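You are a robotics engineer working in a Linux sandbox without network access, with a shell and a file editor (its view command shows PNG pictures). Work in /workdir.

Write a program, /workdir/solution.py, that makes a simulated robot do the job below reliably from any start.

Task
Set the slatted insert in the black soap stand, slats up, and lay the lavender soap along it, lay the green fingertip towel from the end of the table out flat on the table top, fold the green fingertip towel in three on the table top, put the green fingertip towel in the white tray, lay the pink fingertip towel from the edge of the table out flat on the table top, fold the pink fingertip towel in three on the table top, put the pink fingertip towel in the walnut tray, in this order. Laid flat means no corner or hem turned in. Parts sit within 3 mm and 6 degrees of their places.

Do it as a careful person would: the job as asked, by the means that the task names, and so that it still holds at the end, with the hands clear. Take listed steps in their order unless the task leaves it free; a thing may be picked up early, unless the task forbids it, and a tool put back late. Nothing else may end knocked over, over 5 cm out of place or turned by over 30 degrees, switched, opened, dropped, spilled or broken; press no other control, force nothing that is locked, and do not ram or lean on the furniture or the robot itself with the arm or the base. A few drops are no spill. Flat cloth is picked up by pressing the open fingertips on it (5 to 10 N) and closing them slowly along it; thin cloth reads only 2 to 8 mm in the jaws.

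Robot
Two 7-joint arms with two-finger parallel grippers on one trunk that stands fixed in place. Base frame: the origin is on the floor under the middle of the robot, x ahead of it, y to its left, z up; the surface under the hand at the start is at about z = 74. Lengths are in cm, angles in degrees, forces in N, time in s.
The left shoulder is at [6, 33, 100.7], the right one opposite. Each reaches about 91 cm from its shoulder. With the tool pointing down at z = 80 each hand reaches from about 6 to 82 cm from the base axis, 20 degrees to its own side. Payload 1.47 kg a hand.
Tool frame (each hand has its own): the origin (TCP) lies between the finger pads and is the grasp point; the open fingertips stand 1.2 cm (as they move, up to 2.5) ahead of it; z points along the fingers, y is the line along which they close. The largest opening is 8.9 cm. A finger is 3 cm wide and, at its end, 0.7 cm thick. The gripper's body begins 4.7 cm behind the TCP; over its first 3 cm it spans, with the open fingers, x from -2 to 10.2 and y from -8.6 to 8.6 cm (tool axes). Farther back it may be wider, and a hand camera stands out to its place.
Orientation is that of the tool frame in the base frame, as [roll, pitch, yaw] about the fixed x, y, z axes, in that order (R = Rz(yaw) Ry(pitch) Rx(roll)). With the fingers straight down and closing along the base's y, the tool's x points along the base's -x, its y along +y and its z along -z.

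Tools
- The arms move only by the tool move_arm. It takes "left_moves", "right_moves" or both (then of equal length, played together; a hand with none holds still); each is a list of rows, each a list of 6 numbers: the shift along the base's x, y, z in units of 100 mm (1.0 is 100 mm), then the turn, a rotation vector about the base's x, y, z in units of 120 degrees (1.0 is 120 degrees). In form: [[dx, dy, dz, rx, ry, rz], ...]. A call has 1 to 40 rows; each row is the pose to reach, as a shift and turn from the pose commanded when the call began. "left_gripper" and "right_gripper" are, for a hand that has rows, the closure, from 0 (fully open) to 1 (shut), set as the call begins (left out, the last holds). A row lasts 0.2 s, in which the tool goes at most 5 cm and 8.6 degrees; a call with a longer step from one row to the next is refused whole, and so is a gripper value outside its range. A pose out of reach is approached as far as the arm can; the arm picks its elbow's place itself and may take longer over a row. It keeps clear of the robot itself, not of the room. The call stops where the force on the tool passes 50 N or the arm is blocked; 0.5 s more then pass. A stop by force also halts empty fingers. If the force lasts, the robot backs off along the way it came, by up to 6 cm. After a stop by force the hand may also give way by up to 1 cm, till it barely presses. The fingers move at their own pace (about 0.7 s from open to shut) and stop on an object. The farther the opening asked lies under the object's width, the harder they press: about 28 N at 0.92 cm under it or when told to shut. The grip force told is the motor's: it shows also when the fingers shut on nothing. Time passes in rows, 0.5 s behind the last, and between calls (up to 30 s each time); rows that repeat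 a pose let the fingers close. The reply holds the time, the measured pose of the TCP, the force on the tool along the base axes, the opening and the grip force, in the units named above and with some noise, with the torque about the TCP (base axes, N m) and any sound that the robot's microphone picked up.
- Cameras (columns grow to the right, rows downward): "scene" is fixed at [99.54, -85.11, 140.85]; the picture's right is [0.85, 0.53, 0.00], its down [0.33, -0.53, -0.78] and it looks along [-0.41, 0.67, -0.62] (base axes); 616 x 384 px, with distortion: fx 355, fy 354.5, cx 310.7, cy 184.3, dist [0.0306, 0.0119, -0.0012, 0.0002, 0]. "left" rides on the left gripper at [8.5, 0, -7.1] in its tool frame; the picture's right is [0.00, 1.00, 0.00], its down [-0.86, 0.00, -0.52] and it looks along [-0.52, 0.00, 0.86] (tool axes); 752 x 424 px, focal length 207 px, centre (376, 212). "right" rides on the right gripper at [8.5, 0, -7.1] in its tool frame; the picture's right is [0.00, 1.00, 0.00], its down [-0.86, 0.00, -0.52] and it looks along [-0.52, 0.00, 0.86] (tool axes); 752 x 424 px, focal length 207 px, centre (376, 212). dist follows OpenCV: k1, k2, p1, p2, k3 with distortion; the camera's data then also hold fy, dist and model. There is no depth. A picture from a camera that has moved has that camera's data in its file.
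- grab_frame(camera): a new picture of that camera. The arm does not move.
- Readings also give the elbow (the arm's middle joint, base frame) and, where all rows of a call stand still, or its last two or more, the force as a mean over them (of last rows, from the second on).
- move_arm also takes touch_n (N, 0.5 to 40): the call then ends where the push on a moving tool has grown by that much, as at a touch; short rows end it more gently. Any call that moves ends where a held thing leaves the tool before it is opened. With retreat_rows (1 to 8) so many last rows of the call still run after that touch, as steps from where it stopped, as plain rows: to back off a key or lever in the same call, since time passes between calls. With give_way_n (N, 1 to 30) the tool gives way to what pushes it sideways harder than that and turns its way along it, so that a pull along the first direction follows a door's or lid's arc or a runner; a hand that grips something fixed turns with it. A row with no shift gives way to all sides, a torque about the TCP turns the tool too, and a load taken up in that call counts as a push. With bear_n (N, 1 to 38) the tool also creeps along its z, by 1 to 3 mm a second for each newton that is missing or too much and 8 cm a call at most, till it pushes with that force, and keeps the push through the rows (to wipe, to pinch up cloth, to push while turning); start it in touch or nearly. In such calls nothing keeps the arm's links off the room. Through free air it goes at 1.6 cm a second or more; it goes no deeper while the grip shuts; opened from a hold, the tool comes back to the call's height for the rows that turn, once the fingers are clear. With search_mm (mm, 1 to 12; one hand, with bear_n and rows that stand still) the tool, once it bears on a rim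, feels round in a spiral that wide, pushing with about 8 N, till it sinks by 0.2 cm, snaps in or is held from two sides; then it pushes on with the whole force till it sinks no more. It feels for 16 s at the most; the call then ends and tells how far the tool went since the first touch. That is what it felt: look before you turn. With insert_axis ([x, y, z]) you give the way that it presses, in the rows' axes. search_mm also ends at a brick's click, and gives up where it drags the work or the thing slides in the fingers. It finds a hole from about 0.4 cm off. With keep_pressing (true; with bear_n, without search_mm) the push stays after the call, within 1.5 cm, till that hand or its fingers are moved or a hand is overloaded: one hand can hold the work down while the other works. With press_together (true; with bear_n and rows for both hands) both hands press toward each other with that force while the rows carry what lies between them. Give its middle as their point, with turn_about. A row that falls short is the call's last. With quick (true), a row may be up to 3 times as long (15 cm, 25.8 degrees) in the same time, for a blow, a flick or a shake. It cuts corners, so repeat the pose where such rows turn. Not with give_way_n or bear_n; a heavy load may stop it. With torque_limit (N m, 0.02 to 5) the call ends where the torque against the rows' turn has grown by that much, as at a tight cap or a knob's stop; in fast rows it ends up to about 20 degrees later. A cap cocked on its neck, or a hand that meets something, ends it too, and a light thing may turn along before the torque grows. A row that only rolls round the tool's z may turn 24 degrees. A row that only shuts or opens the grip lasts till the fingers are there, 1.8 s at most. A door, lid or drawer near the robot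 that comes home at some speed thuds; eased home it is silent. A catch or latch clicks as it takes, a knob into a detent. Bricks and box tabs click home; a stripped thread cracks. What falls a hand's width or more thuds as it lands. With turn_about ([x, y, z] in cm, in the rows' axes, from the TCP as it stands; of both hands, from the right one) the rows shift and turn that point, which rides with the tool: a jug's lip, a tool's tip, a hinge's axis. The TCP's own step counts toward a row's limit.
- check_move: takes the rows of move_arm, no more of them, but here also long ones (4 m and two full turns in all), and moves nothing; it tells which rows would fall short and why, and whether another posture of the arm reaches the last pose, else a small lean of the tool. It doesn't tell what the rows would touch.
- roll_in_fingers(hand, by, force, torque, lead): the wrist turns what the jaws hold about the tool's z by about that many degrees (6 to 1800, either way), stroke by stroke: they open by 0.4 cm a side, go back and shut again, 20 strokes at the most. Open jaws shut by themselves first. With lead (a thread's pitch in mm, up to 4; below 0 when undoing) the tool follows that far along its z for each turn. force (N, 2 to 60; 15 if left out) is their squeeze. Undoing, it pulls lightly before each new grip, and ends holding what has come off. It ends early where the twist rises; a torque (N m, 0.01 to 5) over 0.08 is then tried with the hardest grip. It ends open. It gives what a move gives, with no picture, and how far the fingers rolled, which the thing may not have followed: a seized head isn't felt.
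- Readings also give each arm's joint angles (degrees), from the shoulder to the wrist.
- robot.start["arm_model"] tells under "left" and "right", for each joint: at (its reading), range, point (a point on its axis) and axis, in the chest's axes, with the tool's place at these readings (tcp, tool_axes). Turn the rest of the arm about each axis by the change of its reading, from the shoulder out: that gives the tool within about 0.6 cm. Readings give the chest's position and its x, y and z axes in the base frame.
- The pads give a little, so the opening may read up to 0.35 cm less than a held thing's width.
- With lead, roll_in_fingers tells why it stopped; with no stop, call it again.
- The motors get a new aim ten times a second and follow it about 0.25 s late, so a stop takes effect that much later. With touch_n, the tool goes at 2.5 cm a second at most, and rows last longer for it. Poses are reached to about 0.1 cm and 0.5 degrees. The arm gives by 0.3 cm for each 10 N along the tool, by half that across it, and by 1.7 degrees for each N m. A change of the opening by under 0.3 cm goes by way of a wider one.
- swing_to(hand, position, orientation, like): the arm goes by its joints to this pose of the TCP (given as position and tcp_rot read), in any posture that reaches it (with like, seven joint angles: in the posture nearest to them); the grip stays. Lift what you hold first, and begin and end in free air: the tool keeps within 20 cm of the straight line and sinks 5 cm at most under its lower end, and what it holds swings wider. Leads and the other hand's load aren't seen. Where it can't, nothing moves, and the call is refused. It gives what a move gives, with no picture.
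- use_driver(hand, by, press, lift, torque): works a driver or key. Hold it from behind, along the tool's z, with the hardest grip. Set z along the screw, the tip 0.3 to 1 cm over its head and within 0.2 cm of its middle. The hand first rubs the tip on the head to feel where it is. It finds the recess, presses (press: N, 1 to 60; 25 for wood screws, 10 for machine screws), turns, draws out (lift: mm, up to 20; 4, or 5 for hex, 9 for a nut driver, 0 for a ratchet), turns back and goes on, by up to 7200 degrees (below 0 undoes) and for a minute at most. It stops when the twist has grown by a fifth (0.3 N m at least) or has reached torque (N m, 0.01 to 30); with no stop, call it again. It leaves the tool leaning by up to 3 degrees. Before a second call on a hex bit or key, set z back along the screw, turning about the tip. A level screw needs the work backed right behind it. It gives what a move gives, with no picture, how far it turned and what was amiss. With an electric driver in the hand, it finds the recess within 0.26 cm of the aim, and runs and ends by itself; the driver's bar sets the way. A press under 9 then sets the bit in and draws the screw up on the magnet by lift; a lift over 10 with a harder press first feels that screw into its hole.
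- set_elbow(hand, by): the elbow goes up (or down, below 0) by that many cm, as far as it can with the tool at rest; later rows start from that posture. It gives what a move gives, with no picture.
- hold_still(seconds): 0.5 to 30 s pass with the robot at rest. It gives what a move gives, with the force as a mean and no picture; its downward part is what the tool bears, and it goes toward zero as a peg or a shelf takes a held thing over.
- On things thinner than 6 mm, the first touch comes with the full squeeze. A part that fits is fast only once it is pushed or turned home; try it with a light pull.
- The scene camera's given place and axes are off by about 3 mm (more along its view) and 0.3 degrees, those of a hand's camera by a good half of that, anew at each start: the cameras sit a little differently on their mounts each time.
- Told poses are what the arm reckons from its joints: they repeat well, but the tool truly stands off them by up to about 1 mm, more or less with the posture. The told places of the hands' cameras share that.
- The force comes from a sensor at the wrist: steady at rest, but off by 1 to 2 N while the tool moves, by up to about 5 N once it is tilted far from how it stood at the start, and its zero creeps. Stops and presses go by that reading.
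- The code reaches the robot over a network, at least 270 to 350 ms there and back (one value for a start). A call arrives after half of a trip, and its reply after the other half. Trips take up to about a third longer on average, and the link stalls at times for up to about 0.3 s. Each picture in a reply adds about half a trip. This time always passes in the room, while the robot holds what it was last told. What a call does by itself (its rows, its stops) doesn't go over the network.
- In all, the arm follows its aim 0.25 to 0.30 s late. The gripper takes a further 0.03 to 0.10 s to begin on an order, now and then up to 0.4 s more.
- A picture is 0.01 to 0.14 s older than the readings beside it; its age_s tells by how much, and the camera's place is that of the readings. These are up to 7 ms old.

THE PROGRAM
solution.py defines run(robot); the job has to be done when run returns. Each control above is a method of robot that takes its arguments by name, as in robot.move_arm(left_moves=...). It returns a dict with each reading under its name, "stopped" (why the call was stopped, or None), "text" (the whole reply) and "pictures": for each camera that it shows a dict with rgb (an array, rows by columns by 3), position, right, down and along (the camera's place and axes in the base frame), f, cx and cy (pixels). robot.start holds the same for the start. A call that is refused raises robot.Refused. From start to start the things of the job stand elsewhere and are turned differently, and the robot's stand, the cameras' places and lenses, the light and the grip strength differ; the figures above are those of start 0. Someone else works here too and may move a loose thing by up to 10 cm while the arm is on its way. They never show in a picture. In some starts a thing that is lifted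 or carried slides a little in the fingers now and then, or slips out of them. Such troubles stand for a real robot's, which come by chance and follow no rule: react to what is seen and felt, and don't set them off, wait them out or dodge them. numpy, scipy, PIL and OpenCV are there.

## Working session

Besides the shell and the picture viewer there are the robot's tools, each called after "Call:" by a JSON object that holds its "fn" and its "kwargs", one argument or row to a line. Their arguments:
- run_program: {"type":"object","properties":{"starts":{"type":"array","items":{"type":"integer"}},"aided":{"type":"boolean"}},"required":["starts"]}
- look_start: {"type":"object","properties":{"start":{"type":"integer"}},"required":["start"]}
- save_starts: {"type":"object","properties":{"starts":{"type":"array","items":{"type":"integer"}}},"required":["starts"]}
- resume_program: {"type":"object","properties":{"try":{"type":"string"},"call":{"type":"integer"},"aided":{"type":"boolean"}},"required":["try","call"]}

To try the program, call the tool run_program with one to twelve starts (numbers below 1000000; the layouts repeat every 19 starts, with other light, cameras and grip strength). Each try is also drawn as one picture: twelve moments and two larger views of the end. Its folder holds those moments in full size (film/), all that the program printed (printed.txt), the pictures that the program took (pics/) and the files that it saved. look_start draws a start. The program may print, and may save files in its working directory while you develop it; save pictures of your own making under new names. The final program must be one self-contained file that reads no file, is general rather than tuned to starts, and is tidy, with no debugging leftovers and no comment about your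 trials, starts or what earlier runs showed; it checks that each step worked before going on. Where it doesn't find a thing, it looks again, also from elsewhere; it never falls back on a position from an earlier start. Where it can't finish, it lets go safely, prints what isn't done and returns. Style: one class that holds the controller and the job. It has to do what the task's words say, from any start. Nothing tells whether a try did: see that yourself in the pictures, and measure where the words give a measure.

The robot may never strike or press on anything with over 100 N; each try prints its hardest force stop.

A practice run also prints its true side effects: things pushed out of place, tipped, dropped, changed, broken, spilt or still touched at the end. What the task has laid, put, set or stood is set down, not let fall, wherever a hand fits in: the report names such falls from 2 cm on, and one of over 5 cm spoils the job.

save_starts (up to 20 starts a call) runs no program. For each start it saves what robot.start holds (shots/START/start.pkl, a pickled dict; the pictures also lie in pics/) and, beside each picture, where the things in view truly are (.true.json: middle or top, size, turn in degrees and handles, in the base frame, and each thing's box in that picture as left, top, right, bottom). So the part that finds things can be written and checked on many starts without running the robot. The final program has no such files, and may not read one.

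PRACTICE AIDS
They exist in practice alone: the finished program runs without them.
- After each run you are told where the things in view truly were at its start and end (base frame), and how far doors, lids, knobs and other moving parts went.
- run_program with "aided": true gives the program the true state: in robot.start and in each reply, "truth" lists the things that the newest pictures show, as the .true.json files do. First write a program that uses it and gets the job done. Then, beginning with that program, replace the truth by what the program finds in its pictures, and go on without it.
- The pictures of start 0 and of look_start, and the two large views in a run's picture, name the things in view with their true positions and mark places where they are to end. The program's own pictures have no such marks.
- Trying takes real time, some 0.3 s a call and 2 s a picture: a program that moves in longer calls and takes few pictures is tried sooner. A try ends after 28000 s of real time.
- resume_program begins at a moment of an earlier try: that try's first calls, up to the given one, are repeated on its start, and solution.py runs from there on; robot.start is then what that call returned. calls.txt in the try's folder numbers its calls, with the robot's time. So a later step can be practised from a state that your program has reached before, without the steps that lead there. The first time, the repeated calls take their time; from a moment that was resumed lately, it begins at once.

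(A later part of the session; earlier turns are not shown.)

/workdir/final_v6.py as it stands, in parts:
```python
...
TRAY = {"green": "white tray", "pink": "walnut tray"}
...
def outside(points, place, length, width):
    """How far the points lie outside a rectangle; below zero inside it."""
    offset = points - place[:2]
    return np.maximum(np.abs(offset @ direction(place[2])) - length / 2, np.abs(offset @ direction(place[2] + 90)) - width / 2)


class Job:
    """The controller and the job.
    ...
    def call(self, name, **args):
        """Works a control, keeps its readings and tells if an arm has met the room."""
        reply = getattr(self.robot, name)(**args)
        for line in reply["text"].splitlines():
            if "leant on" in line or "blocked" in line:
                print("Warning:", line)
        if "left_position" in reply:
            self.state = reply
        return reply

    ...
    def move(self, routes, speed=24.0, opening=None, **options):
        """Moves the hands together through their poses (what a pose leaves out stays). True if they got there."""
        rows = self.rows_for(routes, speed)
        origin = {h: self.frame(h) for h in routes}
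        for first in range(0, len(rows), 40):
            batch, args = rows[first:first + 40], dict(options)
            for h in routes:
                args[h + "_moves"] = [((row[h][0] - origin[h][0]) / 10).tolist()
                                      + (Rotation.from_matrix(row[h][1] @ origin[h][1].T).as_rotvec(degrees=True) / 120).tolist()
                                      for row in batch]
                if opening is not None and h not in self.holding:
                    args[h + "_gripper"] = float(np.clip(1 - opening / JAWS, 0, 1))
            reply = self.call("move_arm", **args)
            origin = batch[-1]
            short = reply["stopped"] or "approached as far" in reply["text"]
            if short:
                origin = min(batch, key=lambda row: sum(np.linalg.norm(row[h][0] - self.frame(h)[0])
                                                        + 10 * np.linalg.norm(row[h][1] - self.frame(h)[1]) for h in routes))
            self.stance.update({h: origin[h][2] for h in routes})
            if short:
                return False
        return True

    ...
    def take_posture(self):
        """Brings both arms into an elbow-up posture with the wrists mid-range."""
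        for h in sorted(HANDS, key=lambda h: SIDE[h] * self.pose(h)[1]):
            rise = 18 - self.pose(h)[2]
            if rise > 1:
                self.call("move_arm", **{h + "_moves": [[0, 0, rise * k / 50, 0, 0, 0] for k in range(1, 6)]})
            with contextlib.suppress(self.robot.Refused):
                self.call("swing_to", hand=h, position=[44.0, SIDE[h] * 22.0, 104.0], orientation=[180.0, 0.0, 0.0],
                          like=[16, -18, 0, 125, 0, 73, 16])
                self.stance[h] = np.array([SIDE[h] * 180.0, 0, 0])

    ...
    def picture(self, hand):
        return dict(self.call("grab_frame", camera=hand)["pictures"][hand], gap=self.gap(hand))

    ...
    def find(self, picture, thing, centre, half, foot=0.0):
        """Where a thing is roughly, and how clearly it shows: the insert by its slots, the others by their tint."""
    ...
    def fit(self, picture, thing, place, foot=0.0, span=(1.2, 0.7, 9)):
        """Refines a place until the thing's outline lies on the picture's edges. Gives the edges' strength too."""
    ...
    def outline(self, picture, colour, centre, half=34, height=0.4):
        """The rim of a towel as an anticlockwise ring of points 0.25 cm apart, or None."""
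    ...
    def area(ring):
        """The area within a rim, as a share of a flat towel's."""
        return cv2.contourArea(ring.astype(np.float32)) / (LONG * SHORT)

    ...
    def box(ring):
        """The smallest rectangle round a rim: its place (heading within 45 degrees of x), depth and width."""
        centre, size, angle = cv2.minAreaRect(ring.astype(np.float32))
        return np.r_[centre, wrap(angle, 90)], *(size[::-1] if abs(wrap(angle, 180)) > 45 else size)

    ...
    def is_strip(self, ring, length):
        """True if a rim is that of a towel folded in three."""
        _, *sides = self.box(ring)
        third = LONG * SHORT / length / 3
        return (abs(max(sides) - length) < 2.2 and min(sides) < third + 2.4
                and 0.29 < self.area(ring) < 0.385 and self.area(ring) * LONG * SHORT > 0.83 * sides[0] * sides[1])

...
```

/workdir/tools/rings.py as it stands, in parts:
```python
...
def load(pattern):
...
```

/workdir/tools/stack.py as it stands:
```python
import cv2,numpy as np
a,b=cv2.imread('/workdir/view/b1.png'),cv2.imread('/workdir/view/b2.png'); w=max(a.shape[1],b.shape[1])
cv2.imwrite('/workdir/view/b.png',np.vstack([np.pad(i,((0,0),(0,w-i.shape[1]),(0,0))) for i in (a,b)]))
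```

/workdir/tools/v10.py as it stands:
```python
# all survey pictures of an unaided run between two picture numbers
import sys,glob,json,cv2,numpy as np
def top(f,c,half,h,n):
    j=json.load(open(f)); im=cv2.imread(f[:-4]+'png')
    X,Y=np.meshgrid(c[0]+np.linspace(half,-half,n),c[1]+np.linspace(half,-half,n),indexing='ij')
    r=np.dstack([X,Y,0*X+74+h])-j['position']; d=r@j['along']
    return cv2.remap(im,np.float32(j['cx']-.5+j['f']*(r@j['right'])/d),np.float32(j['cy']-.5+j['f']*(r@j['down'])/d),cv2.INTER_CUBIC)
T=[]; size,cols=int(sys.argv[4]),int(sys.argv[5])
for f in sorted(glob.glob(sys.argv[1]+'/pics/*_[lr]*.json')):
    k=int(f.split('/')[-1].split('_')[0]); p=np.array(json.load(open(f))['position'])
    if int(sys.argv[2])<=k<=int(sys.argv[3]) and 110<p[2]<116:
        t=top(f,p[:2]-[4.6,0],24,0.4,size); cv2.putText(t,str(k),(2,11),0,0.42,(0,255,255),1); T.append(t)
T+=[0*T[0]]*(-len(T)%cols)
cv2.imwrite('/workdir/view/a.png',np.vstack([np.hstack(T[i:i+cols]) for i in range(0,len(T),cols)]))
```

View /workdir/view/b.png

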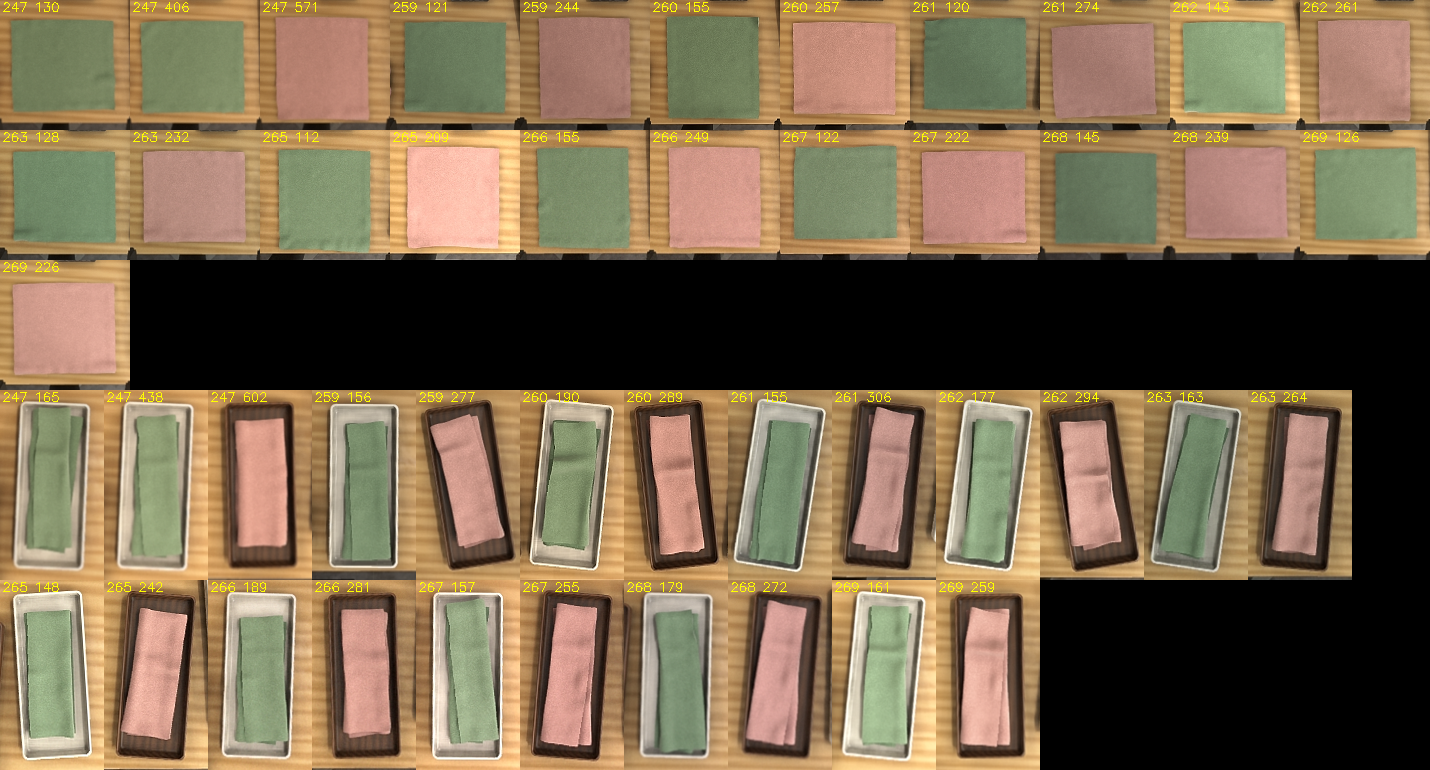

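Call:
{"fn": "run_program", "kwargs": {
  "starts": [304,305,306,307,308,309,310,311,312,313,314,315]
}}

```text
start 304: the program ran to its end; ended at 694 s after 288 calls; force stops 0; side effects: none; picture: runs/049_start304/film.png
truly, at the start (base frame, cm): slatted insert middle [81.0, 1.1, 74.8], turned 19.0 degrees; lavender soap middle [64.5, -19.9, 75.1], turned -33.0 degrees; fingertip towel middle [63.7, 25.4, 76.5], its own corners [[68.5, 24.6, 74.3], [63.5, 16.5, 74.3], [56.8, 17.4, 74.3], [71.7, 29.7, 74.3]], 23% lying open; table top top [70.0, -30.5, 74.0], turned -90.0 degrees; tray white top [54.7, -52.9, 74.6], turned -2.0 degrees; fingertip towel middle [40.0, 23.2, 76.0], its own corners [[43.3, 30.8, 74.3], [49.0, 22.9, 74.3], [28.0, 18.2, 74.3], [41.1, 28.5, 76.7]], 34% lying open; tray walnut top [48.0, -33.2, 74.6], turned 2.0 degrees; walnut tray middle [48.0, -33.2, 75.3], turned 2.0 degrees; soap stand middle [67.0, -8.5, 74.9], turned -90.0 degrees
truly, at the end (base frame, cm): slatted insert middle [67.1, -8.5, 75.8], turned 90.0 degrees; lavender soap middle [67.1, -8.6, 77.8], turned 90.0 degrees; fingertip towel middle [53.4, -53.0, 75.5], its own corners [[67.7, -48.9, 76.6], [38.7, -51.0, 76.5], [38.1, -56.3, 74.9], [67.4, -57.8, 74.9]], 37% lying open; table top top [70.0, -30.5, 74.0], turned -90.0 degrees; tray white top [54.7, -52.9, 74.6], turned -2.0 degrees; fingertip towel middle [48.0, -32.8, 75.6], its own corners [[33.0, -30.2, 74.9], [62.1, -28.4, 74.9], [61.3, -37.5, 76.5], [33.5, -34.8, 76.3]], 36% lying open; tray walnut top [48.0, -33.2, 74.6], turned 2.0 degrees; walnut tray middle [48.0, -33.2, 75.3], turned 2.0 degrees; soap stand middle [67.0, -8.5, 74.9], turned -90.0 degrees; white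 tray middle [54.7, -52.9, 75.3], turned -2.0 degrees

start 305: the program ran to its end; ended at 782 s after 323 calls; force stops 2, the hardest at 50 N; side effects: none; picture: runs/049_start305/film.png
truly, at the start (base frame, cm): slatted insert middle [58.0, -18.4, 74.8], turned 95.0 degrees; lavender soap middle [72.3, 10.1, 75.1], turned 106.0 degrees; fingertip towel middle [63.7, 25.4, 76.5], its own corners [[68.5, 24.6, 74.3], [63.5, 16.5, 74.3], [56.8, 17.4, 74.3], [71.7, 29.7, 74.3]], 23% lying open; table top top [70.0, -30.5, 74.0], turned -90.0 degrees; tray white top [52.0, -53.9, 74.6], turned 0.0 degrees; fingertip towel middle [40.0, 23.2, 76.0], its own corners [[43.3, 30.8, 74.3], [49.0, 22.9, 74.3], [28.0, 18.2, 74.3], [41.1, 28.5, 76.7]], 34% lying open; tray walnut top [49.9, -34.3, 74.6], turned -5.0 degrees; walnut tray middle [49.9, -34.3, 75.3], turned -5.0 degrees; soap stand middle [67.0, -8.5, 74.9], turned -90.0 degrees
truly, at the end (base frame, cm): slatted insert middle [67.0, -8.5, 75.8], turned 90.0 degrees; lavender soap middle [67.0, -8.3, 77.8], turned -90.0 degrees; fingertip towel middle [52.5, -54.2, 75.6], its own corners [[40.0, -50.9, 76.7], [38.2, -56.2, 75.8], [64.2, -59.8, 74.9], [64.4, -49.7, 76.9]], 37% lying open; table top top [70.0, -30.5, 74.0], turned -90.0 degrees; tray white top [52.0, -53.9, 74.6], turned 0.0 degrees; fingertip towel middle [52.9, -33.5, 75.5], its own corners [[39.1, -27.8, 75.0], [40.4, -36.7, 77.9], [66.0, -38.8, 76.7], [65.8, -28.9, 74.9]], 37% lying open; tray walnut top [51.5, -33.4, 74.6], turned -6.0 degrees; walnut tray middle [51.5, -33.4, 75.3], turned -6.0 degrees; soap stand middle [67.0, -8.5, 74.9], turned -90.0 degrees; white tray middle [52.0, -53.9, 75.3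], turned 0.0 degrees

start 306: the program ran to its end; ended at 642 s after 248 calls; force stops 0; side effects: none; picture: runs/049_start306/film.png
truly, at the start (base frame, cm): slatted insert middle [55.8, 15.3, 74.8], turned 2.0 degrees; lavender soap middle [61.6, -9.9, 75.1], turned 27.0 degrees; fingertip towel middle [63.7, 35.3, 76.6], its own corners [[68.6, 34.5, 74.3], [63.5, 26.4, 74.3], [57.0, 27.3, 74.3], [71.7, 39.7, 74.3]], 23% lying open; table top top [70.0, -20.5, 74.0], turned -90.0 degrees; tray white top [51.9, -42.3, 74.6], turned -2.0 degrees; fingertip towel middle [45.8, 35.6, 75.8], its own corners [[48.7, 43.1, 74.3], [54.6, 33.4, 74.2], [33.9, 33.1, 74.3], [46.9, 40.4, 77.2]], 37% lying open; tray walnut top [50.4, -24.0, 74.6], turned -5.0 degrees; walnut tray middle [50.4, -24.0, 75.3], turned -5.0 degrees; soap stand middle [67.0, 1.5, 74.9], turned -90.0 degrees; white tray middle [51.9, -42.3, 75.3], turned -2.0 degrees
truly, at the end (base frame, cm): slatted insert middle [67.0, 1.4, 75.8], turned -90.0 degrees; lavender soap middle [67.1, 1.4, 77.8], turned 90.0 degrees; fingertip towel middle [51.2, -42.2, 75.5], its own corners [[35.7, -44.3, 74.9], [65.1, -47.5, 75.0], [65.1, -38.0, 76.5], [36.7, -39.2, 76.4]], 36% lying open; table top top [70.0, -20.5, 74.0], turned -90.0 degrees; tray white top [51.9, -42.3, 74.6], turned -2.0 degrees; fingertip towel middle [50.6, -24.0, 75.6], its own corners [[36.9, -19.1, 75.4], [37.5, -26.3, 76.9], [62.8, -30.0, 76.3], [63.3, -19.8, 74.9]], 35% lying open; tray walnut top [50.4, -24.0, 74.6], turned -5.0 degrees; walnut tray middle [50.4, -24.0, 75.3], turned -5.0 degrees; white tray middle [51.9, -42.3, 75.3], turned -2.0 degrees; soap stand middle [67.0, 1.5, 74.9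], turned -90.0 degrees

start 307: the program ran to its end; ended at 641 s after 258 calls; force stops 0; side effects: none; picture: runs/049_start307/film.png
truly, at the start (base frame, cm): slatted insert middle [79.4, 11.5, 74.8], turned 10.0 degrees; lavender soap middle [70.8, -9.5, 75.1], turned 151.0 degrees; fingertip towel middle [58.7, 30.4, 76.5], its own corners [[63.5, 29.6, 74.3], [58.5, 21.5, 74.3], [51.8, 22.4, 74.3], [66.7, 34.7, 74.3]], 23% lying open; table top top [65.0, -25.5, 74.0], turned -90.0 degrees; tray white top [49.1, -48.5, 74.6], turned -5.0 degrees; fingertip towel middle [35.0, 28.2, 76.0], its own corners [[38.3, 35.8, 74.3], [44.0, 27.9, 74.3], [23.0, 23.2, 74.3], [36.1, 33.5, 76.7]], 34% lying open; tray walnut top [44.9, -28.6, 74.6], turned 1.0 degrees; walnut tray middle [44.9, -28.6, 75.3], turned 1.0 degrees; soap stand middle [62.0, -3.5, 74.9], turned -90.0 degrees
truly, at the end (base frame, cm): slatted insert middle [62.1, -3.4, 75.8], turned 90.0 degrees; lavender soap middle [62.1, -3.3, 77.8], turned -90.0 degrees; fingertip towel middle [49.6, -48.6, 75.6], its own corners [[36.0, -42.7, 77.2], [64.7, -45.7, 76.4], [62.8, -55.0, 74.9], [33.6, -49.5, 75.0]], 36% lying open; table top top [65.0, -25.5, 74.0], turned -90.0 degrees; tray white top [49.1, -48.5, 74.6], turned -5.0 degrees; fingertip towel middle [45.7, -28.6, 75.6], its own corners [[59.6, -23.1, 74.9], [30.1, -25.2, 75.3], [32.1, -34.5, 74.9], [60.7, -32.2, 76.0]], 37% lying open; tray walnut top [44.9, -28.6, 74.6], turned 1.0 degrees; walnut tray middle [44.9, -28.6, 75.3], turned 1.0 degrees; soap stand middle [62.0, -3.5, 74.9], turned -90.0 degrees; white tray middle [49.1, -48.5, 75.3], turned -5.0 degrees

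start 308: the program ran to its end; ended at 830 s after 331 calls; force stops 0; side effects: none; picture: runs/049_start308/film.png
truly, at the start (base frame, cm): slatted insert middle [50.8, 7.8, 74.8], turned 95.0 degrees; lavender soap middle [73.0, -6.9, 75.1], turned 41.0 degrees; fingertip towel middle [58.7, 30.4, 76.5], its own corners [[63.5, 29.6, 74.3], [58.5, 21.5, 74.3], [51.8, 22.4, 74.3], [66.7, 34.7, 74.3]], 23% lying open; table top top [65.0, -25.5, 74.0], turned -90.0 degrees; tray white top [44.0, -47.4, 74.6], turned 5.0 degrees; fingertip towel middle [35.0, 28.2, 76.0], its own corners [[38.3, 35.8, 74.3], [44.0, 27.9, 74.3], [23.0, 23.2, 74.3], [36.1, 33.5, 76.7]], 34% lying open; tray walnut top [42.4, -28.3, 74.6], turned 3.0 degrees; white tray middle [44.0, -47.4, 75.3], turned 5.0 degrees; blue pyjama top middle [62.4, -79.9, 76.9], its own corners (two of the hem, then the upper outer ends) [[67.2, -81.9, 74.2], [60.7, -81.4, 74.1], [53.9, -82.0, 74.1], [68.9, -76.2, 74.1]], the middle of its top edge [56.9, -78.5, 76.2], 20% lying open; walnut tray middle [42.4, -28.3, 75.3], turned 3.0 degrees
truly, at the end (base frame, cm): slatted insert middle [61.9, -3.5, 75.8], turned 90.0 degrees; lavender soap middle [61.8, -3.5, 77.8], turned 90.0 degrees; fingertip towel middle [44.7, -46.7, 75.6], its own corners [[58.9, -50.6, 74.9], [29.3, -50.8, 74.9], [30.9, -42.6, 77.4], [58.7, -41.5, 76.5]], 35% lying open; table top top [65.0, -25.5, 74.0], turned -90.0 degrees; tray white top [44.0, -47.4, 74.6], turned 5.0 degrees; fingertip towel middle [42.5, -27.6, 75.5], its own corners [[27.1, -26.1, 74.9], [56.0, -22.0, 74.9], [56.8, -31.4, 76.3], [27.9, -30.2, 76.3]], 37% lying open; tray walnut top [42.4, -28.3, 74.6], turned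 3.0 degrees; walnut tray middle [42.4, -28.3, 75.3], turned 3.0 degrees; white tray middle [44.0, -47.4, 75.3], turned 5.0 degrees; soap stand middle [62.0, -3.5, 74.9], turned -90.0 degrees

start 309: the program ran to its end; ended at 675 s after 278 calls; force stops 0; side effects: none; picture: runs/049_start309/film.png
truly, at the start (base frame, cm): slatted insert middle [61.6, 18.2, 74.8], turned -45.0 degrees; lavender soap middle [76.0, 10.2, 75.1], turned 77.0 degrees; fingertip towel middle [63.7, 35.3, 76.5], its own corners [[68.6, 34.5, 74.3], [63.5, 26.4, 74.3], [56.8, 27.4, 74.3], [71.7, 39.6, 74.3]], 23% lying open; table top top [70.0, -20.5, 74.0], turned -90.0 degrees; tray white top [52.7, -42.6, 74.6], turned 3.0 degrees; fingertip towel middle [40.0, 33.2, 76.0], its own corners [[43.3, 40.8, 74.3], [49.0, 32.9, 74.3], [28.0, 28.2, 74.3], [41.1, 38.4, 76.7]], 34% lying open; tray walnut top [50.4, -22.9, 74.6], turned 7.0 degrees; walnut tray middle [50.4, -22.9, 75.3], turned 7.0 degrees; soap stand middle [67.0, 1.5, 74.9], turned -90.0 degrees; white tray middle [52.7, -42.6, 75.3], turned 3.0 degrees
truly, at the end (base frame, cm): slatted insert middle [67.0, 1.5, 75.8], turned -90.0 degrees; lavender soap middle [67.0, 1.6, 77.8], turned 90.0 degrees; fingertip towel middle [52.3, -42.8, 75.5], its own corners [[66.1, -38.2, 76.5], [37.8, -40.6, 77.2], [37.6, -46.6, 74.9], [67.0, -46.7, 75.0]], 35% lying open; table top top [70.0, -20.5, 74.0], turned -90.0 degrees; tray white top [52.7, -42.6, 74.6], turned 3.0 degrees; fingertip towel middle [51.4, -23.3, 75.6], its own corners [[38.7, -31.1, 76.9], [66.2, -25.0, 76.8], [64.8, -16.6, 74.9], [35.6, -20.7, 74.9]], 38% lying open; tray walnut top [50.4, -22.9, 74.6], turned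 7.0 degrees; walnut tray middle [50.4, -22.9, 75.3], turned 7.0 degrees; white tray middle [52.7, -42.6, 75.3], turned 3.0 degrees; soap stand middle [67.0, 1.5, 74.9], turned -90.0 degrees

start 310: the program ran to its end; ended at 984 s after 406 calls; force stops 0; side effects: none; picture: runs/049_start310/film.png
truly, at the start (base frame, cm): slatted insert middle [58.6, 11.9, 74.8], turned -173.0 degrees; lavender soap middle [60.3, -15.9, 75.1], turned 179.0 degrees; fingertip towel middle [58.7, 30.4, 76.5], its own corners [[63.5, 29.6, 74.3], [58.5, 21.5, 74.3], [51.8, 22.4, 74.3], [66.7, 34.7, 74.3]], 23% lying open; table top top [65.0, -25.5, 74.0], turned -90.0 degrees; tray white top [47.8, -47.3, 74.6], turned 1.0 degrees; fingertip towel middle [40.1, 32.0, 75.9], its own corners [[41.8, 39.4, 74.3], [49.5, 31.0, 74.3], [27.6, 28.3, 74.3], [40.6, 37.1, 77.5]], 35% lying open; tray walnut top [44.8, -29.6, 74.6], turned -2.0 degrees; soap stand middle [62.0, -3.5, 74.9], turned -90.0 degrees; walnut tray middle [44.8, -29.6, 75.3], turned -2.0 degrees
truly, at the end (base frame, cm): slatted insert middle [61.7, -3.4, 75.8], turned -90.0 degrees; lavender soap middle [61.8, -3.5, 77.8], turned -90.0 degrees; fingertip towel middle [46.6, -47.8, 75.6], its own corners [[60.3, -42.2, 74.9], [31.2, -43.9, 74.9], [33.2, -53.8, 74.9], [61.8, -50.4, 76.1]], 37% lying open; table top top [65.0, -25.5, 74.0], turned -90.0 degrees; tray white top [47.8, -47.3, 74.6], turned 1.0 degrees; fingertip towel middle [43.5, -29.5, 75.5], its own corners [[28.4, -26.5, 74.9], [57.2, -24.7, 74.9], [58.0, -33.9, 76.6], [29.1, -31.4, 77.0]], 36% lying open; tray walnut top [44.8, -29.6, 74.6], turned -2.0 degrees; walnut tray middle [44.8, -29.6, 75.3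], turned -2.0 degrees; soap stand middle [61.7, -3.5, 74.9], turned -90.0 degrees; white tray middle [47.8, -47.3, 75.3], turned 1.0 degrees

start 311: the program ran to its end; ended at 1527 s after 613 calls; force stops 0; side effects: none; picture: runs/049_start311/film.png
truly, at the start (base frame, cm): slatted insert middle [79.6, 5.3, 74.8], turned 53.0 degrees; lavender soap middle [57.4, 2.7, 75.1], turned -6.0 degrees; fingertip towel middle [63.7, 35.4, 76.5], its own corners [[68.5, 34.6, 74.3], [63.5, 26.5, 74.3], [56.8, 27.4, 74.3], [71.7, 39.7, 74.3]], 23% lying open; table top top [70.0, -20.5, 74.0], turned -90.0 degrees; tray white top [47.1, -42.2, 74.6], turned 4.0 degrees; fingertip towel middle [40.0, 33.2, 76.0], its own corners [[43.3, 40.8, 74.3], [49.0, 32.9, 74.3], [28.0, 28.2, 74.3], [41.1, 38.5, 76.7]], 34% lying open; tray walnut top [49.6, -22.2, 74.6], turned -2.0 degrees; walnut tray middle [49.6, -22.2, 75.3], turned -2.0 degrees; soap stand middle [67.0, 1.5, 74.9], turned -90.0 degrees; white tray middle [47.1, -42.2, 75.3], turned 4.0 degrees
truly, at the end (base frame, cm): slatted insert middle [67.1, 1.5, 75.8], turned -90.0 degrees; lavender soap middle [67.0, 1.6, 77.8], turned -90.0 degrees; fingertip towel middle [46.8, -42.2, 75.6], its own corners [[33.7, -40.4, 76.5], [32.9, -45.5, 75.7], [59.3, -46.3, 74.9], [58.5, -35.8, 76.5]], 36% lying open; table top top [70.0, -20.5, 74.0], turned -90.0 degrees; tray white top [47.1, -42.2, 74.6], turned 4.0 degrees; fingertip towel middle [49.3, -21.7, 75.6], its own corners [[34.8, -17.9, 74.9], [63.0, -18.0, 74.9], [62.9, -26.2, 76.7], [35.2, -22.9, 77.2]], 35% lying open; tray walnut top [49.6, -22.2, 74.6], turned -2.0 degrees; walnut tray middle [49.6, -22.2, 75.3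], turned -2.0 degrees; white tray middle [47.1, -42.2, 75.3], turned 4.0 degrees; soap stand middle [67.0, 1.5, 74.9], turned -90.0 degrees

start 312: the program ran to its end; ended at 607 s after 247 calls; force stops 0; side effects: none; picture: runs/049_start312/film.png
truly, at the start (base frame, cm): slatted insert middle [81.8, 9.1, 74.8], turned -71.0 degrees; lavender soap middle [60.2, 12.8, 75.1], turned 88.0 degrees; fingertip towel middle [63.7, 35.4, 76.5], its own corners [[68.5, 34.6, 74.3], [63.5, 26.5, 74.3], [56.8, 27.4, 74.3], [71.7, 39.7, 74.3]], 23% lying open; table top top [70.0, -20.5, 74.0], turned -90.0 degrees; tray white top [53.1, -43.8, 74.6], turned 0.0 degrees; fingertip towel middle [44.6, 33.1, 75.9], its own corners [[48.1, 40.7, 74.3], [54.2, 32.7, 74.3], [32.6, 30.2, 74.3], [41.7, 46.8, 74.3]], 40% lying open; tray walnut top [51.0, -23.2, 74.6], turned -6.0 degrees; walnut tray middle [51.0, -23.2, 75.3], turned -6.0 degrees; soap stand middle [67.0, 1.5, 74.9], turned -90.0 degrees; white tray middle [53.1, -43.8, 75.3], turned 0.0 degrees
truly, at the end (base frame, cm): slatted insert middle [67.0, 1.6, 75.8], turned -90.0 degrees; lavender soap middle [67.0, 1.6, 77.8], turned 90.0 degrees; fingertip towel middle [52.7, -44.3, 75.5], its own corners [[39.4, -49.4, 74.9], [39.8, -40.2, 76.8], [65.5, -39.6, 76.3], [66.0, -49.0, 74.9]], 35% lying open; table top top [70.0, -20.5, 74.0], turned -90.0 degrees; tray white top [53.1, -43.8, 74.6], turned 0.0 degrees; fingertip towel middle [51.5, -23.6, 75.5], its own corners [[38.4, -27.5, 75.5], [39.3, -16.8, 74.9], [65.0, -20.0, 74.9], [63.4, -29.2, 76.5]], 36% lying open; tray walnut top [51.0, -23.2, 74.6], turned -6.0 degrees; walnut tray middle [51.0, -23.2, 75.3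], turned -6.0 degrees; white tray middle [53.1, -43.8, 75.3], turned 0.0 degrees; soap stand middle [67.0, 1.5, 74.9], turned -90.0 degrees

start 313: the program ran to its end; ended at 660 s after 265 calls; force stops 0; side effects: none; picture: runs/049_start313/film.png
truly, at the start (base frame, cm): slatted insert middle [63.8, 15.3, 74.8], turned -13.0 degrees; lavender soap middle [71.7, -13.3, 75.1], turned 40.0 degrees; fingertip towel middle [63.7, 35.3, 76.5], its own corners [[68.6, 34.5, 74.3], [63.5, 26.4, 74.3], [56.8, 27.4, 74.3], [71.7, 39.6, 74.3]], 23% lying open; table top top [70.0, -20.5, 74.0], turned -90.0 degrees; tray white top [51.9, -44.0, 74.6], turned 1.0 degrees; fingertip towel middle [40.0, 33.2, 76.0], its own corners [[43.3, 40.8, 74.3], [49.0, 32.9, 74.3], [28.0, 28.2, 74.3], [41.1, 38.4, 76.7]], 34% lying open; tray walnut top [48.5, -25.0, 74.6], turned 0.0 degrees; white tray middle [51.9, -44.0, 75.3], turned 1.0 degrees; blue pyjama top middle [67.4, -75.0, 76.9], its own corners (two of the hem, then the upper outer ends) [[72.2, -77.0, 74.2], [65.6, -76.4, 74.1], [58.8, -77.0, 74.1], [73.9, -71.2, 74.1]], the middle of its top edge [61.9, -73.5, 76.2], 20% lying open
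truly, at the end (base frame, cm): slatted insert middle [66.9, 1.5, 75.8], turned -90.0 degrees; lavender soap middle [66.9, 1.5, 77.8], turned 90.0 degrees; fingertip towel middle [51.9, -43.7, 75.6], its own corners [[38.1, -38.2, 75.4], [66.5, -40.3, 76.4], [65.7, -48.8, 74.9], [36.3, -47.3, 75.0]], 36% lying open; table top top [70.0, -20.5, 74.0], turned -90.0 degrees; tray white top [51.9, -44.0, 74.6], turned 1.0 degrees; fingertip towel middle [49.6, -24.6, 75.5], its own corners [[33.9, -22.1, 74.9], [63.4, -19.3, 74.9], [64.3, -28.6, 76.7], [34.9, -26.9, 77.1]], 36% lying open; tray walnut top [48.5, -25.0, 74.6], turned 0.0 degrees; walnut tray middle [48.5, -25.0, 75.3], turned 0.0 degrees; white tray middle [51.9, -44.0, 75.3], turned 1.0 degrees; soap stand middle [67.0, 1.5, 74.9], turned -90.0 degrees

start 314: the program ran to its end; ended at 701 s after 291 calls; force stops 0; side effects: none; picture: runs/049_start314/film.png
truly, at the start (base frame, cm): slatted insert middle [79.4, 6.1, 74.8], turned -123.0 degrees; lavender soap middle [63.7, -19.5, 75.1], turned 12.0 degrees; fingertip towel middle [63.7, 25.4, 76.5], its own corners [[68.5, 24.6, 74.3], [63.5, 16.5, 74.3], [56.8, 17.4, 74.3], [71.7, 29.7, 74.3]], 23% lying open; table top top [70.0, -30.5, 74.0], turned -90.0 degrees; tray white top [53.6, -52.1, 74.6], turned 0.0 degrees; fingertip towel middle [40.0, 23.2, 76.0], its own corners [[43.3, 30.8, 74.3], [49.0, 22.9, 74.3], [28.0, 18.2, 74.3], [41.1, 28.5, 76.7]], 34% lying open; tray walnut top [46.4, -34.8, 74.6], turned -1.0 degrees; walnut tray middle [46.4, -34.8, 75.3], turned -1.0 degrees; soap stand middle [67.0, -8.5, 74.9], turned -90.0 degrees
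truly, at the end (base frame, cm): slatted insert middle [67.0, -8.5, 75.8], turned -90.0 degrees; lavender soap middle [67.1, -8.5, 77.8], turned 91.0 degrees; fingertip towel middle [54.4, -52.2, 75.6], its own corners [[67.8, -47.3, 76.7], [39.9, -50.3, 76.8], [38.9, -55.2, 74.9], [68.4, -57.0, 74.9]], 37% lying open; table top top [70.0, -30.5, 74.0], turned -90.0 degrees; tray white top [53.6, -52.1, 74.6], turned 0.0 degrees; fingertip towel middle [46.9, -34.3, 75.6], its own corners [[60.8, -39.9, 76.3], [32.4, -36.7, 76.8], [31.8, -30.9, 74.9], [61.3, -30.4, 74.9]], 35% lying open; tray walnut top [46.4, -34.8, 74.6], turned -1.0 degrees; walnut tray middle [46.4, -34.8, 75.3], turned -1.0 degrees; soap stand middle [67.0, -8.5, 74.9], turned -90.0 degrees; white tray middle [53.6, -52.1, 75.3], turned 0.0 degrees

start 315: the program ran to its end; ended at 612 s after 250 calls; force stops 0; side effects: none; picture: runs/049_start315/film.png
truly, at the start (base frame, cm): slatted insert middle [52.8, 18.9, 74.8], turned 79.0 degrees; lavender soap middle [52.6, -2.9, 75.1], turned -159.0 degrees; fingertip towel middle [58.7, 40.4, 76.5], its own corners [[63.5, 39.6, 74.3], [58.5, 31.5, 74.3], [51.8, 32.4, 74.3], [66.7, 44.7, 74.3]], 23% lying open; table top top [65.0, -15.5, 74.0], turned -90.0 degrees; tray white top [48.6, -38.6, 74.6], turned -2.0 degrees; fingertip towel middle [35.0, 38.2, 76.0], its own corners [[38.3, 45.8, 74.3], [44.0, 37.9, 74.3], [23.0, 33.2, 74.3], [36.1, 43.5, 76.7]], 34% lying open; tray walnut top [45.7, -18.3, 74.6], turned 2.0 degrees; walnut tray middle [45.7, -18.3, 75.3], turned 2.0 degrees; soap stand middle [62.0, 6.5, 74.9], turned -90.0 degrees; white tray middle [48.6, -38.6, 75.3], turned -2.0 degrees
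truly, at the end (base frame, cm): slatted insert middle [62.0, 6.5, 75.8], turned 89.0 degrees; lavender soap middle [62.1, 6.5, 77.8], turned -91.0 degrees; fingertip towel middle [49.1, -38.8, 75.5], its own corners [[62.1, -44.6, 74.9], [61.5, -34.9, 76.9], [36.5, -32.7, 75.7], [35.9, -43.5, 74.9]], 36% lying open; table top top [65.0, -15.5, 74.0], turned -90.0 degrees; tray white top [48.6, -38.6, 74.6], turned -2.0 degrees; fingertip towel middle [46.6, -18.2, 75.6], its own corners [[32.9, -15.1, 74.9], [34.4, -22.4, 77.5], [58.6, -22.1, 76.7], [58.8, -12.2, 74.9]], 36% lying open; tray walnut top [45.7, -18.3, 74.6], turned 2.0 degrees; walnut tray middle [45.7, -18.3, 75.3], turned 2.0 degrees; white tray middle [48.6, -38.6, 75.3], turned -2.0 degrees; soap stand middle [62.0, 6.5, 74.9], turned -90.0 degrees
```

```bash
cd /workdir; for d in runs/049_*; do echo -n "$(cat $d/printed.txt | wc -c) "; done; python3 tools/v9.py 'runs/049_*' flat 110 13 && cp view/a.png view/b1.png && python3 tools/v9.py 'runs/049_*' tray 185 14 && cp view/a.png view/b2.png && python3 tools/stack.py; python3 tools/v10.py runs/049_start305 50 900 120 12
```

```text
0 0 0 0 0 0 0 0 0 0 0 0 39
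42
```

View /workdir/view/b.png

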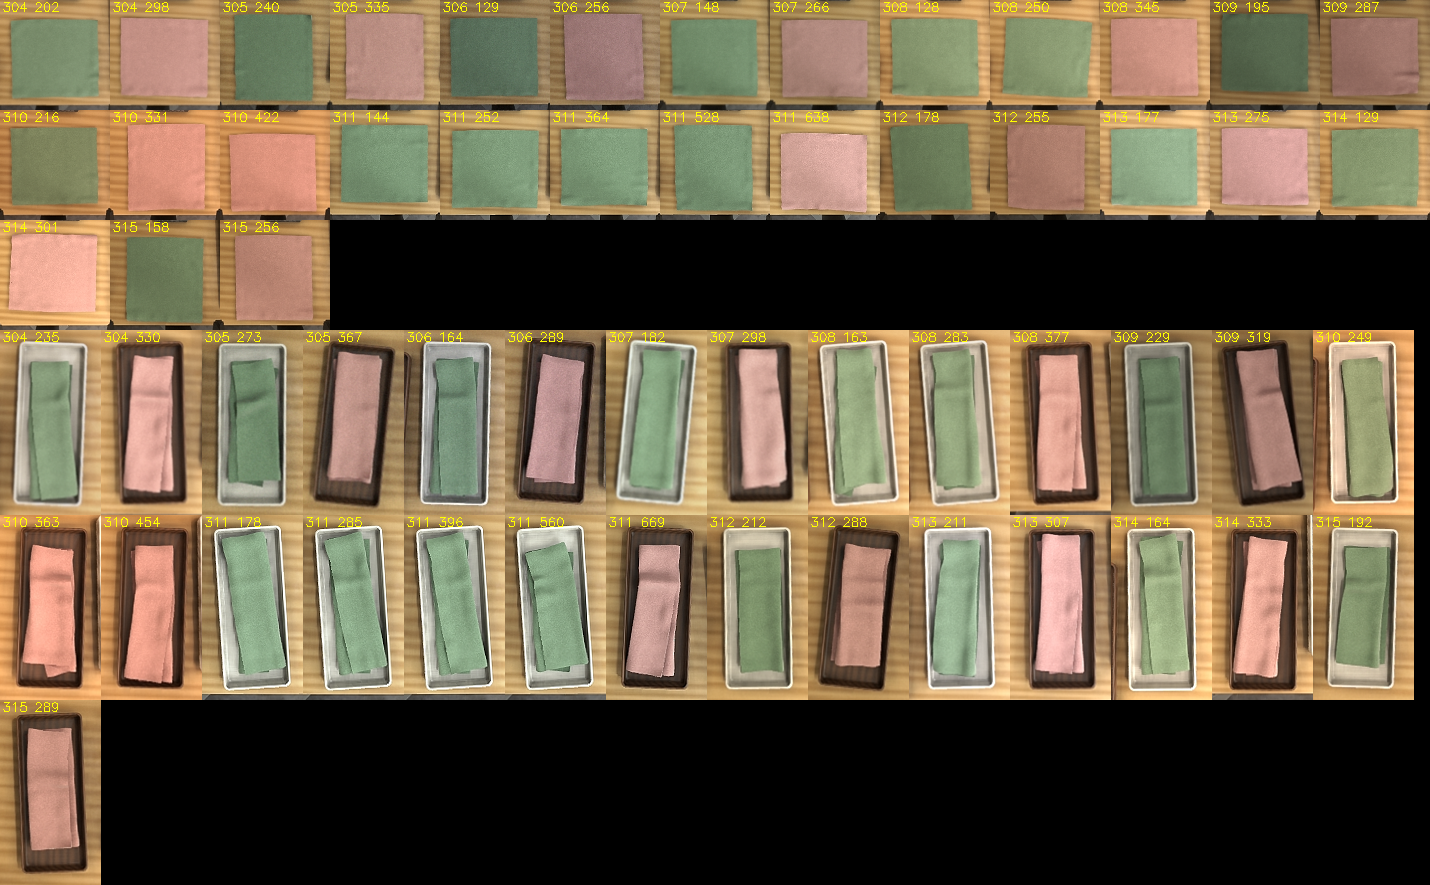

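View /workdir/view/a.png

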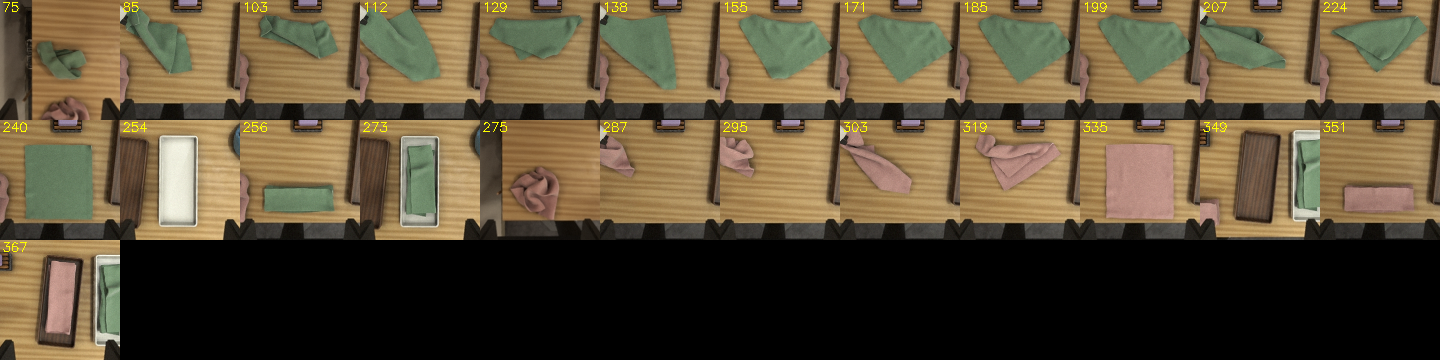

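```bash
cd /workdir && a=$(ls runs/049_start305/pics | grep -E '(left|right).png' | grep -v '^000' | grep -n '^155_' | cut -d: -f1); c=$(grep grab_frame runs/049_start305/calls.txt | sed -n ${a}p | cut -d' ' -f1); sed -n "$c,$((c+30))p" runs/049_start305/calls.txt | sed 's/move_arm/mv/; s/grab_frame/PIC/; s/swing_to/sw/' | tr '\n' ';'; echo; cat > tools/t_tray2.py <<'EOF'
import sys,glob,json,cv2,numpy as np,importlib.util
spec=importlib.util.spec_from_file_location('s','/workdir/final_v6.py'); S=importlib.util.module_from_spec(spec); spec.loader.exec_module(S)
np.set_printoptions(precision=2,suppress=True,legacy='1.25')
class R: start={}
def pic(f):
    j={k:np.array(v) if isinstance(v,list) else v for k,v in json.load(open(f)).items()}
    j['rgb']=cv2.imread(f[:-4]+'png')[...,::-1].copy(); j['gap']=8.88; return j
J=S.Job(R); J.bounds=(20,-100,60)
for run,colour,t,ks in (('049_start311','green',(47.1,-42.2,4),(178,285,396,560)),('049_start308','green',(44,-47.4,5),(163,283)),('049_start310','pink',(44.8,-29.6,-2),(363,454)),('047_start247','green',(54.7,-52.9,-2),(165,438)),('036_start230','green',None,(229,))):
    for k in ks:
        p=pic(f'runs/{run}/pics/{k}_right.json'); tray=S.TRAY[colour]
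        t=np.array(t if t is not None else J.find(p,tray,p['position'],20)[1],float); J.places['walnut tray']=t if colour=='pink' else t+[0,20,0]
        place=J.fit(p,tray,t)[1]; ring=J.outline(p,colour,place,height=2.0); _,a,b=J.box(ring)
        print(run[-3:],k,'sides',round(a,1),round(b,1),'area',round(J.area(ring),3),'fill',round(J.area(ring)*810/a/b,2),'beyond',round(S.outside(ring,place,34.5,14.5).max(),2),J.is_strip(ring,30),J.is_strip(ring,27))
EOF
python3 tools/t_tray2.py
```

```text
124 289.3 s PIC;125 293.9 s mv;126 296.6 s mv;127 298.4 s mv;128 300.3 s mv;129 303.7 s mv;130 307.1 s mv;131 313.3 s mv;132 316.1 s mv;133 317.7 s mv;134 320.3 s mv;135 324.4 s sw;136 326.8 s sw;137 328.8 s mv;138 329.2 s PIC;139 334.3 s mv;140 335.5 s mv;141 337.2 s mv;142 339.0 s mv;143 342.0 s mv;144 343.7 s mv;145 345.5 s mv;146 349.7 s sw;147 351.5 s mv;148 353.6 s sw;149 355.8 s mv;150 356.1 s PIC;151 361.4 s mv;152 363.2 s mv;153 367.4 s sw;154 369.3 s mv;
311 178 sides 30.6 11.6 area 0.373 fill 0.85 beyond -0.45 False False
311 285 sides 31.0 11.9 area 0.373 fill 0.82 beyond -0.17 False False
311 396 sides 30.9 11.8 area 0.366 fill 0.81 beyond -0.48 False False
311 560 sides 28.1 12.2 area 0.356 fill 0.84 beyond -0.22 False True
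308 163 sides 32.6 11.5 area 0.365 fill 0.79 beyond -0.65 False False
308 283 sides 30.5 9.9 area 0.345 fill 0.92 beyond -0.89 True False
310 363 sides 28.2 11.7 area 0.329 fill 0.81 beyond -1.25 False False
310 454 sides 29.8 10.6 area 0.332 fill 0.85 beyond -0.91 True False
247 165 sides 30.8 11.6 area 0.368 fill 0.84 beyond -0.31 False False
247 438 sides 30.2 11.3 area 0.353 fill 0.84 beyond -0.38 True False
230 229 sides 30.3 14.3 area 0.424 fill 0.79 beyond 9.97 False False
```

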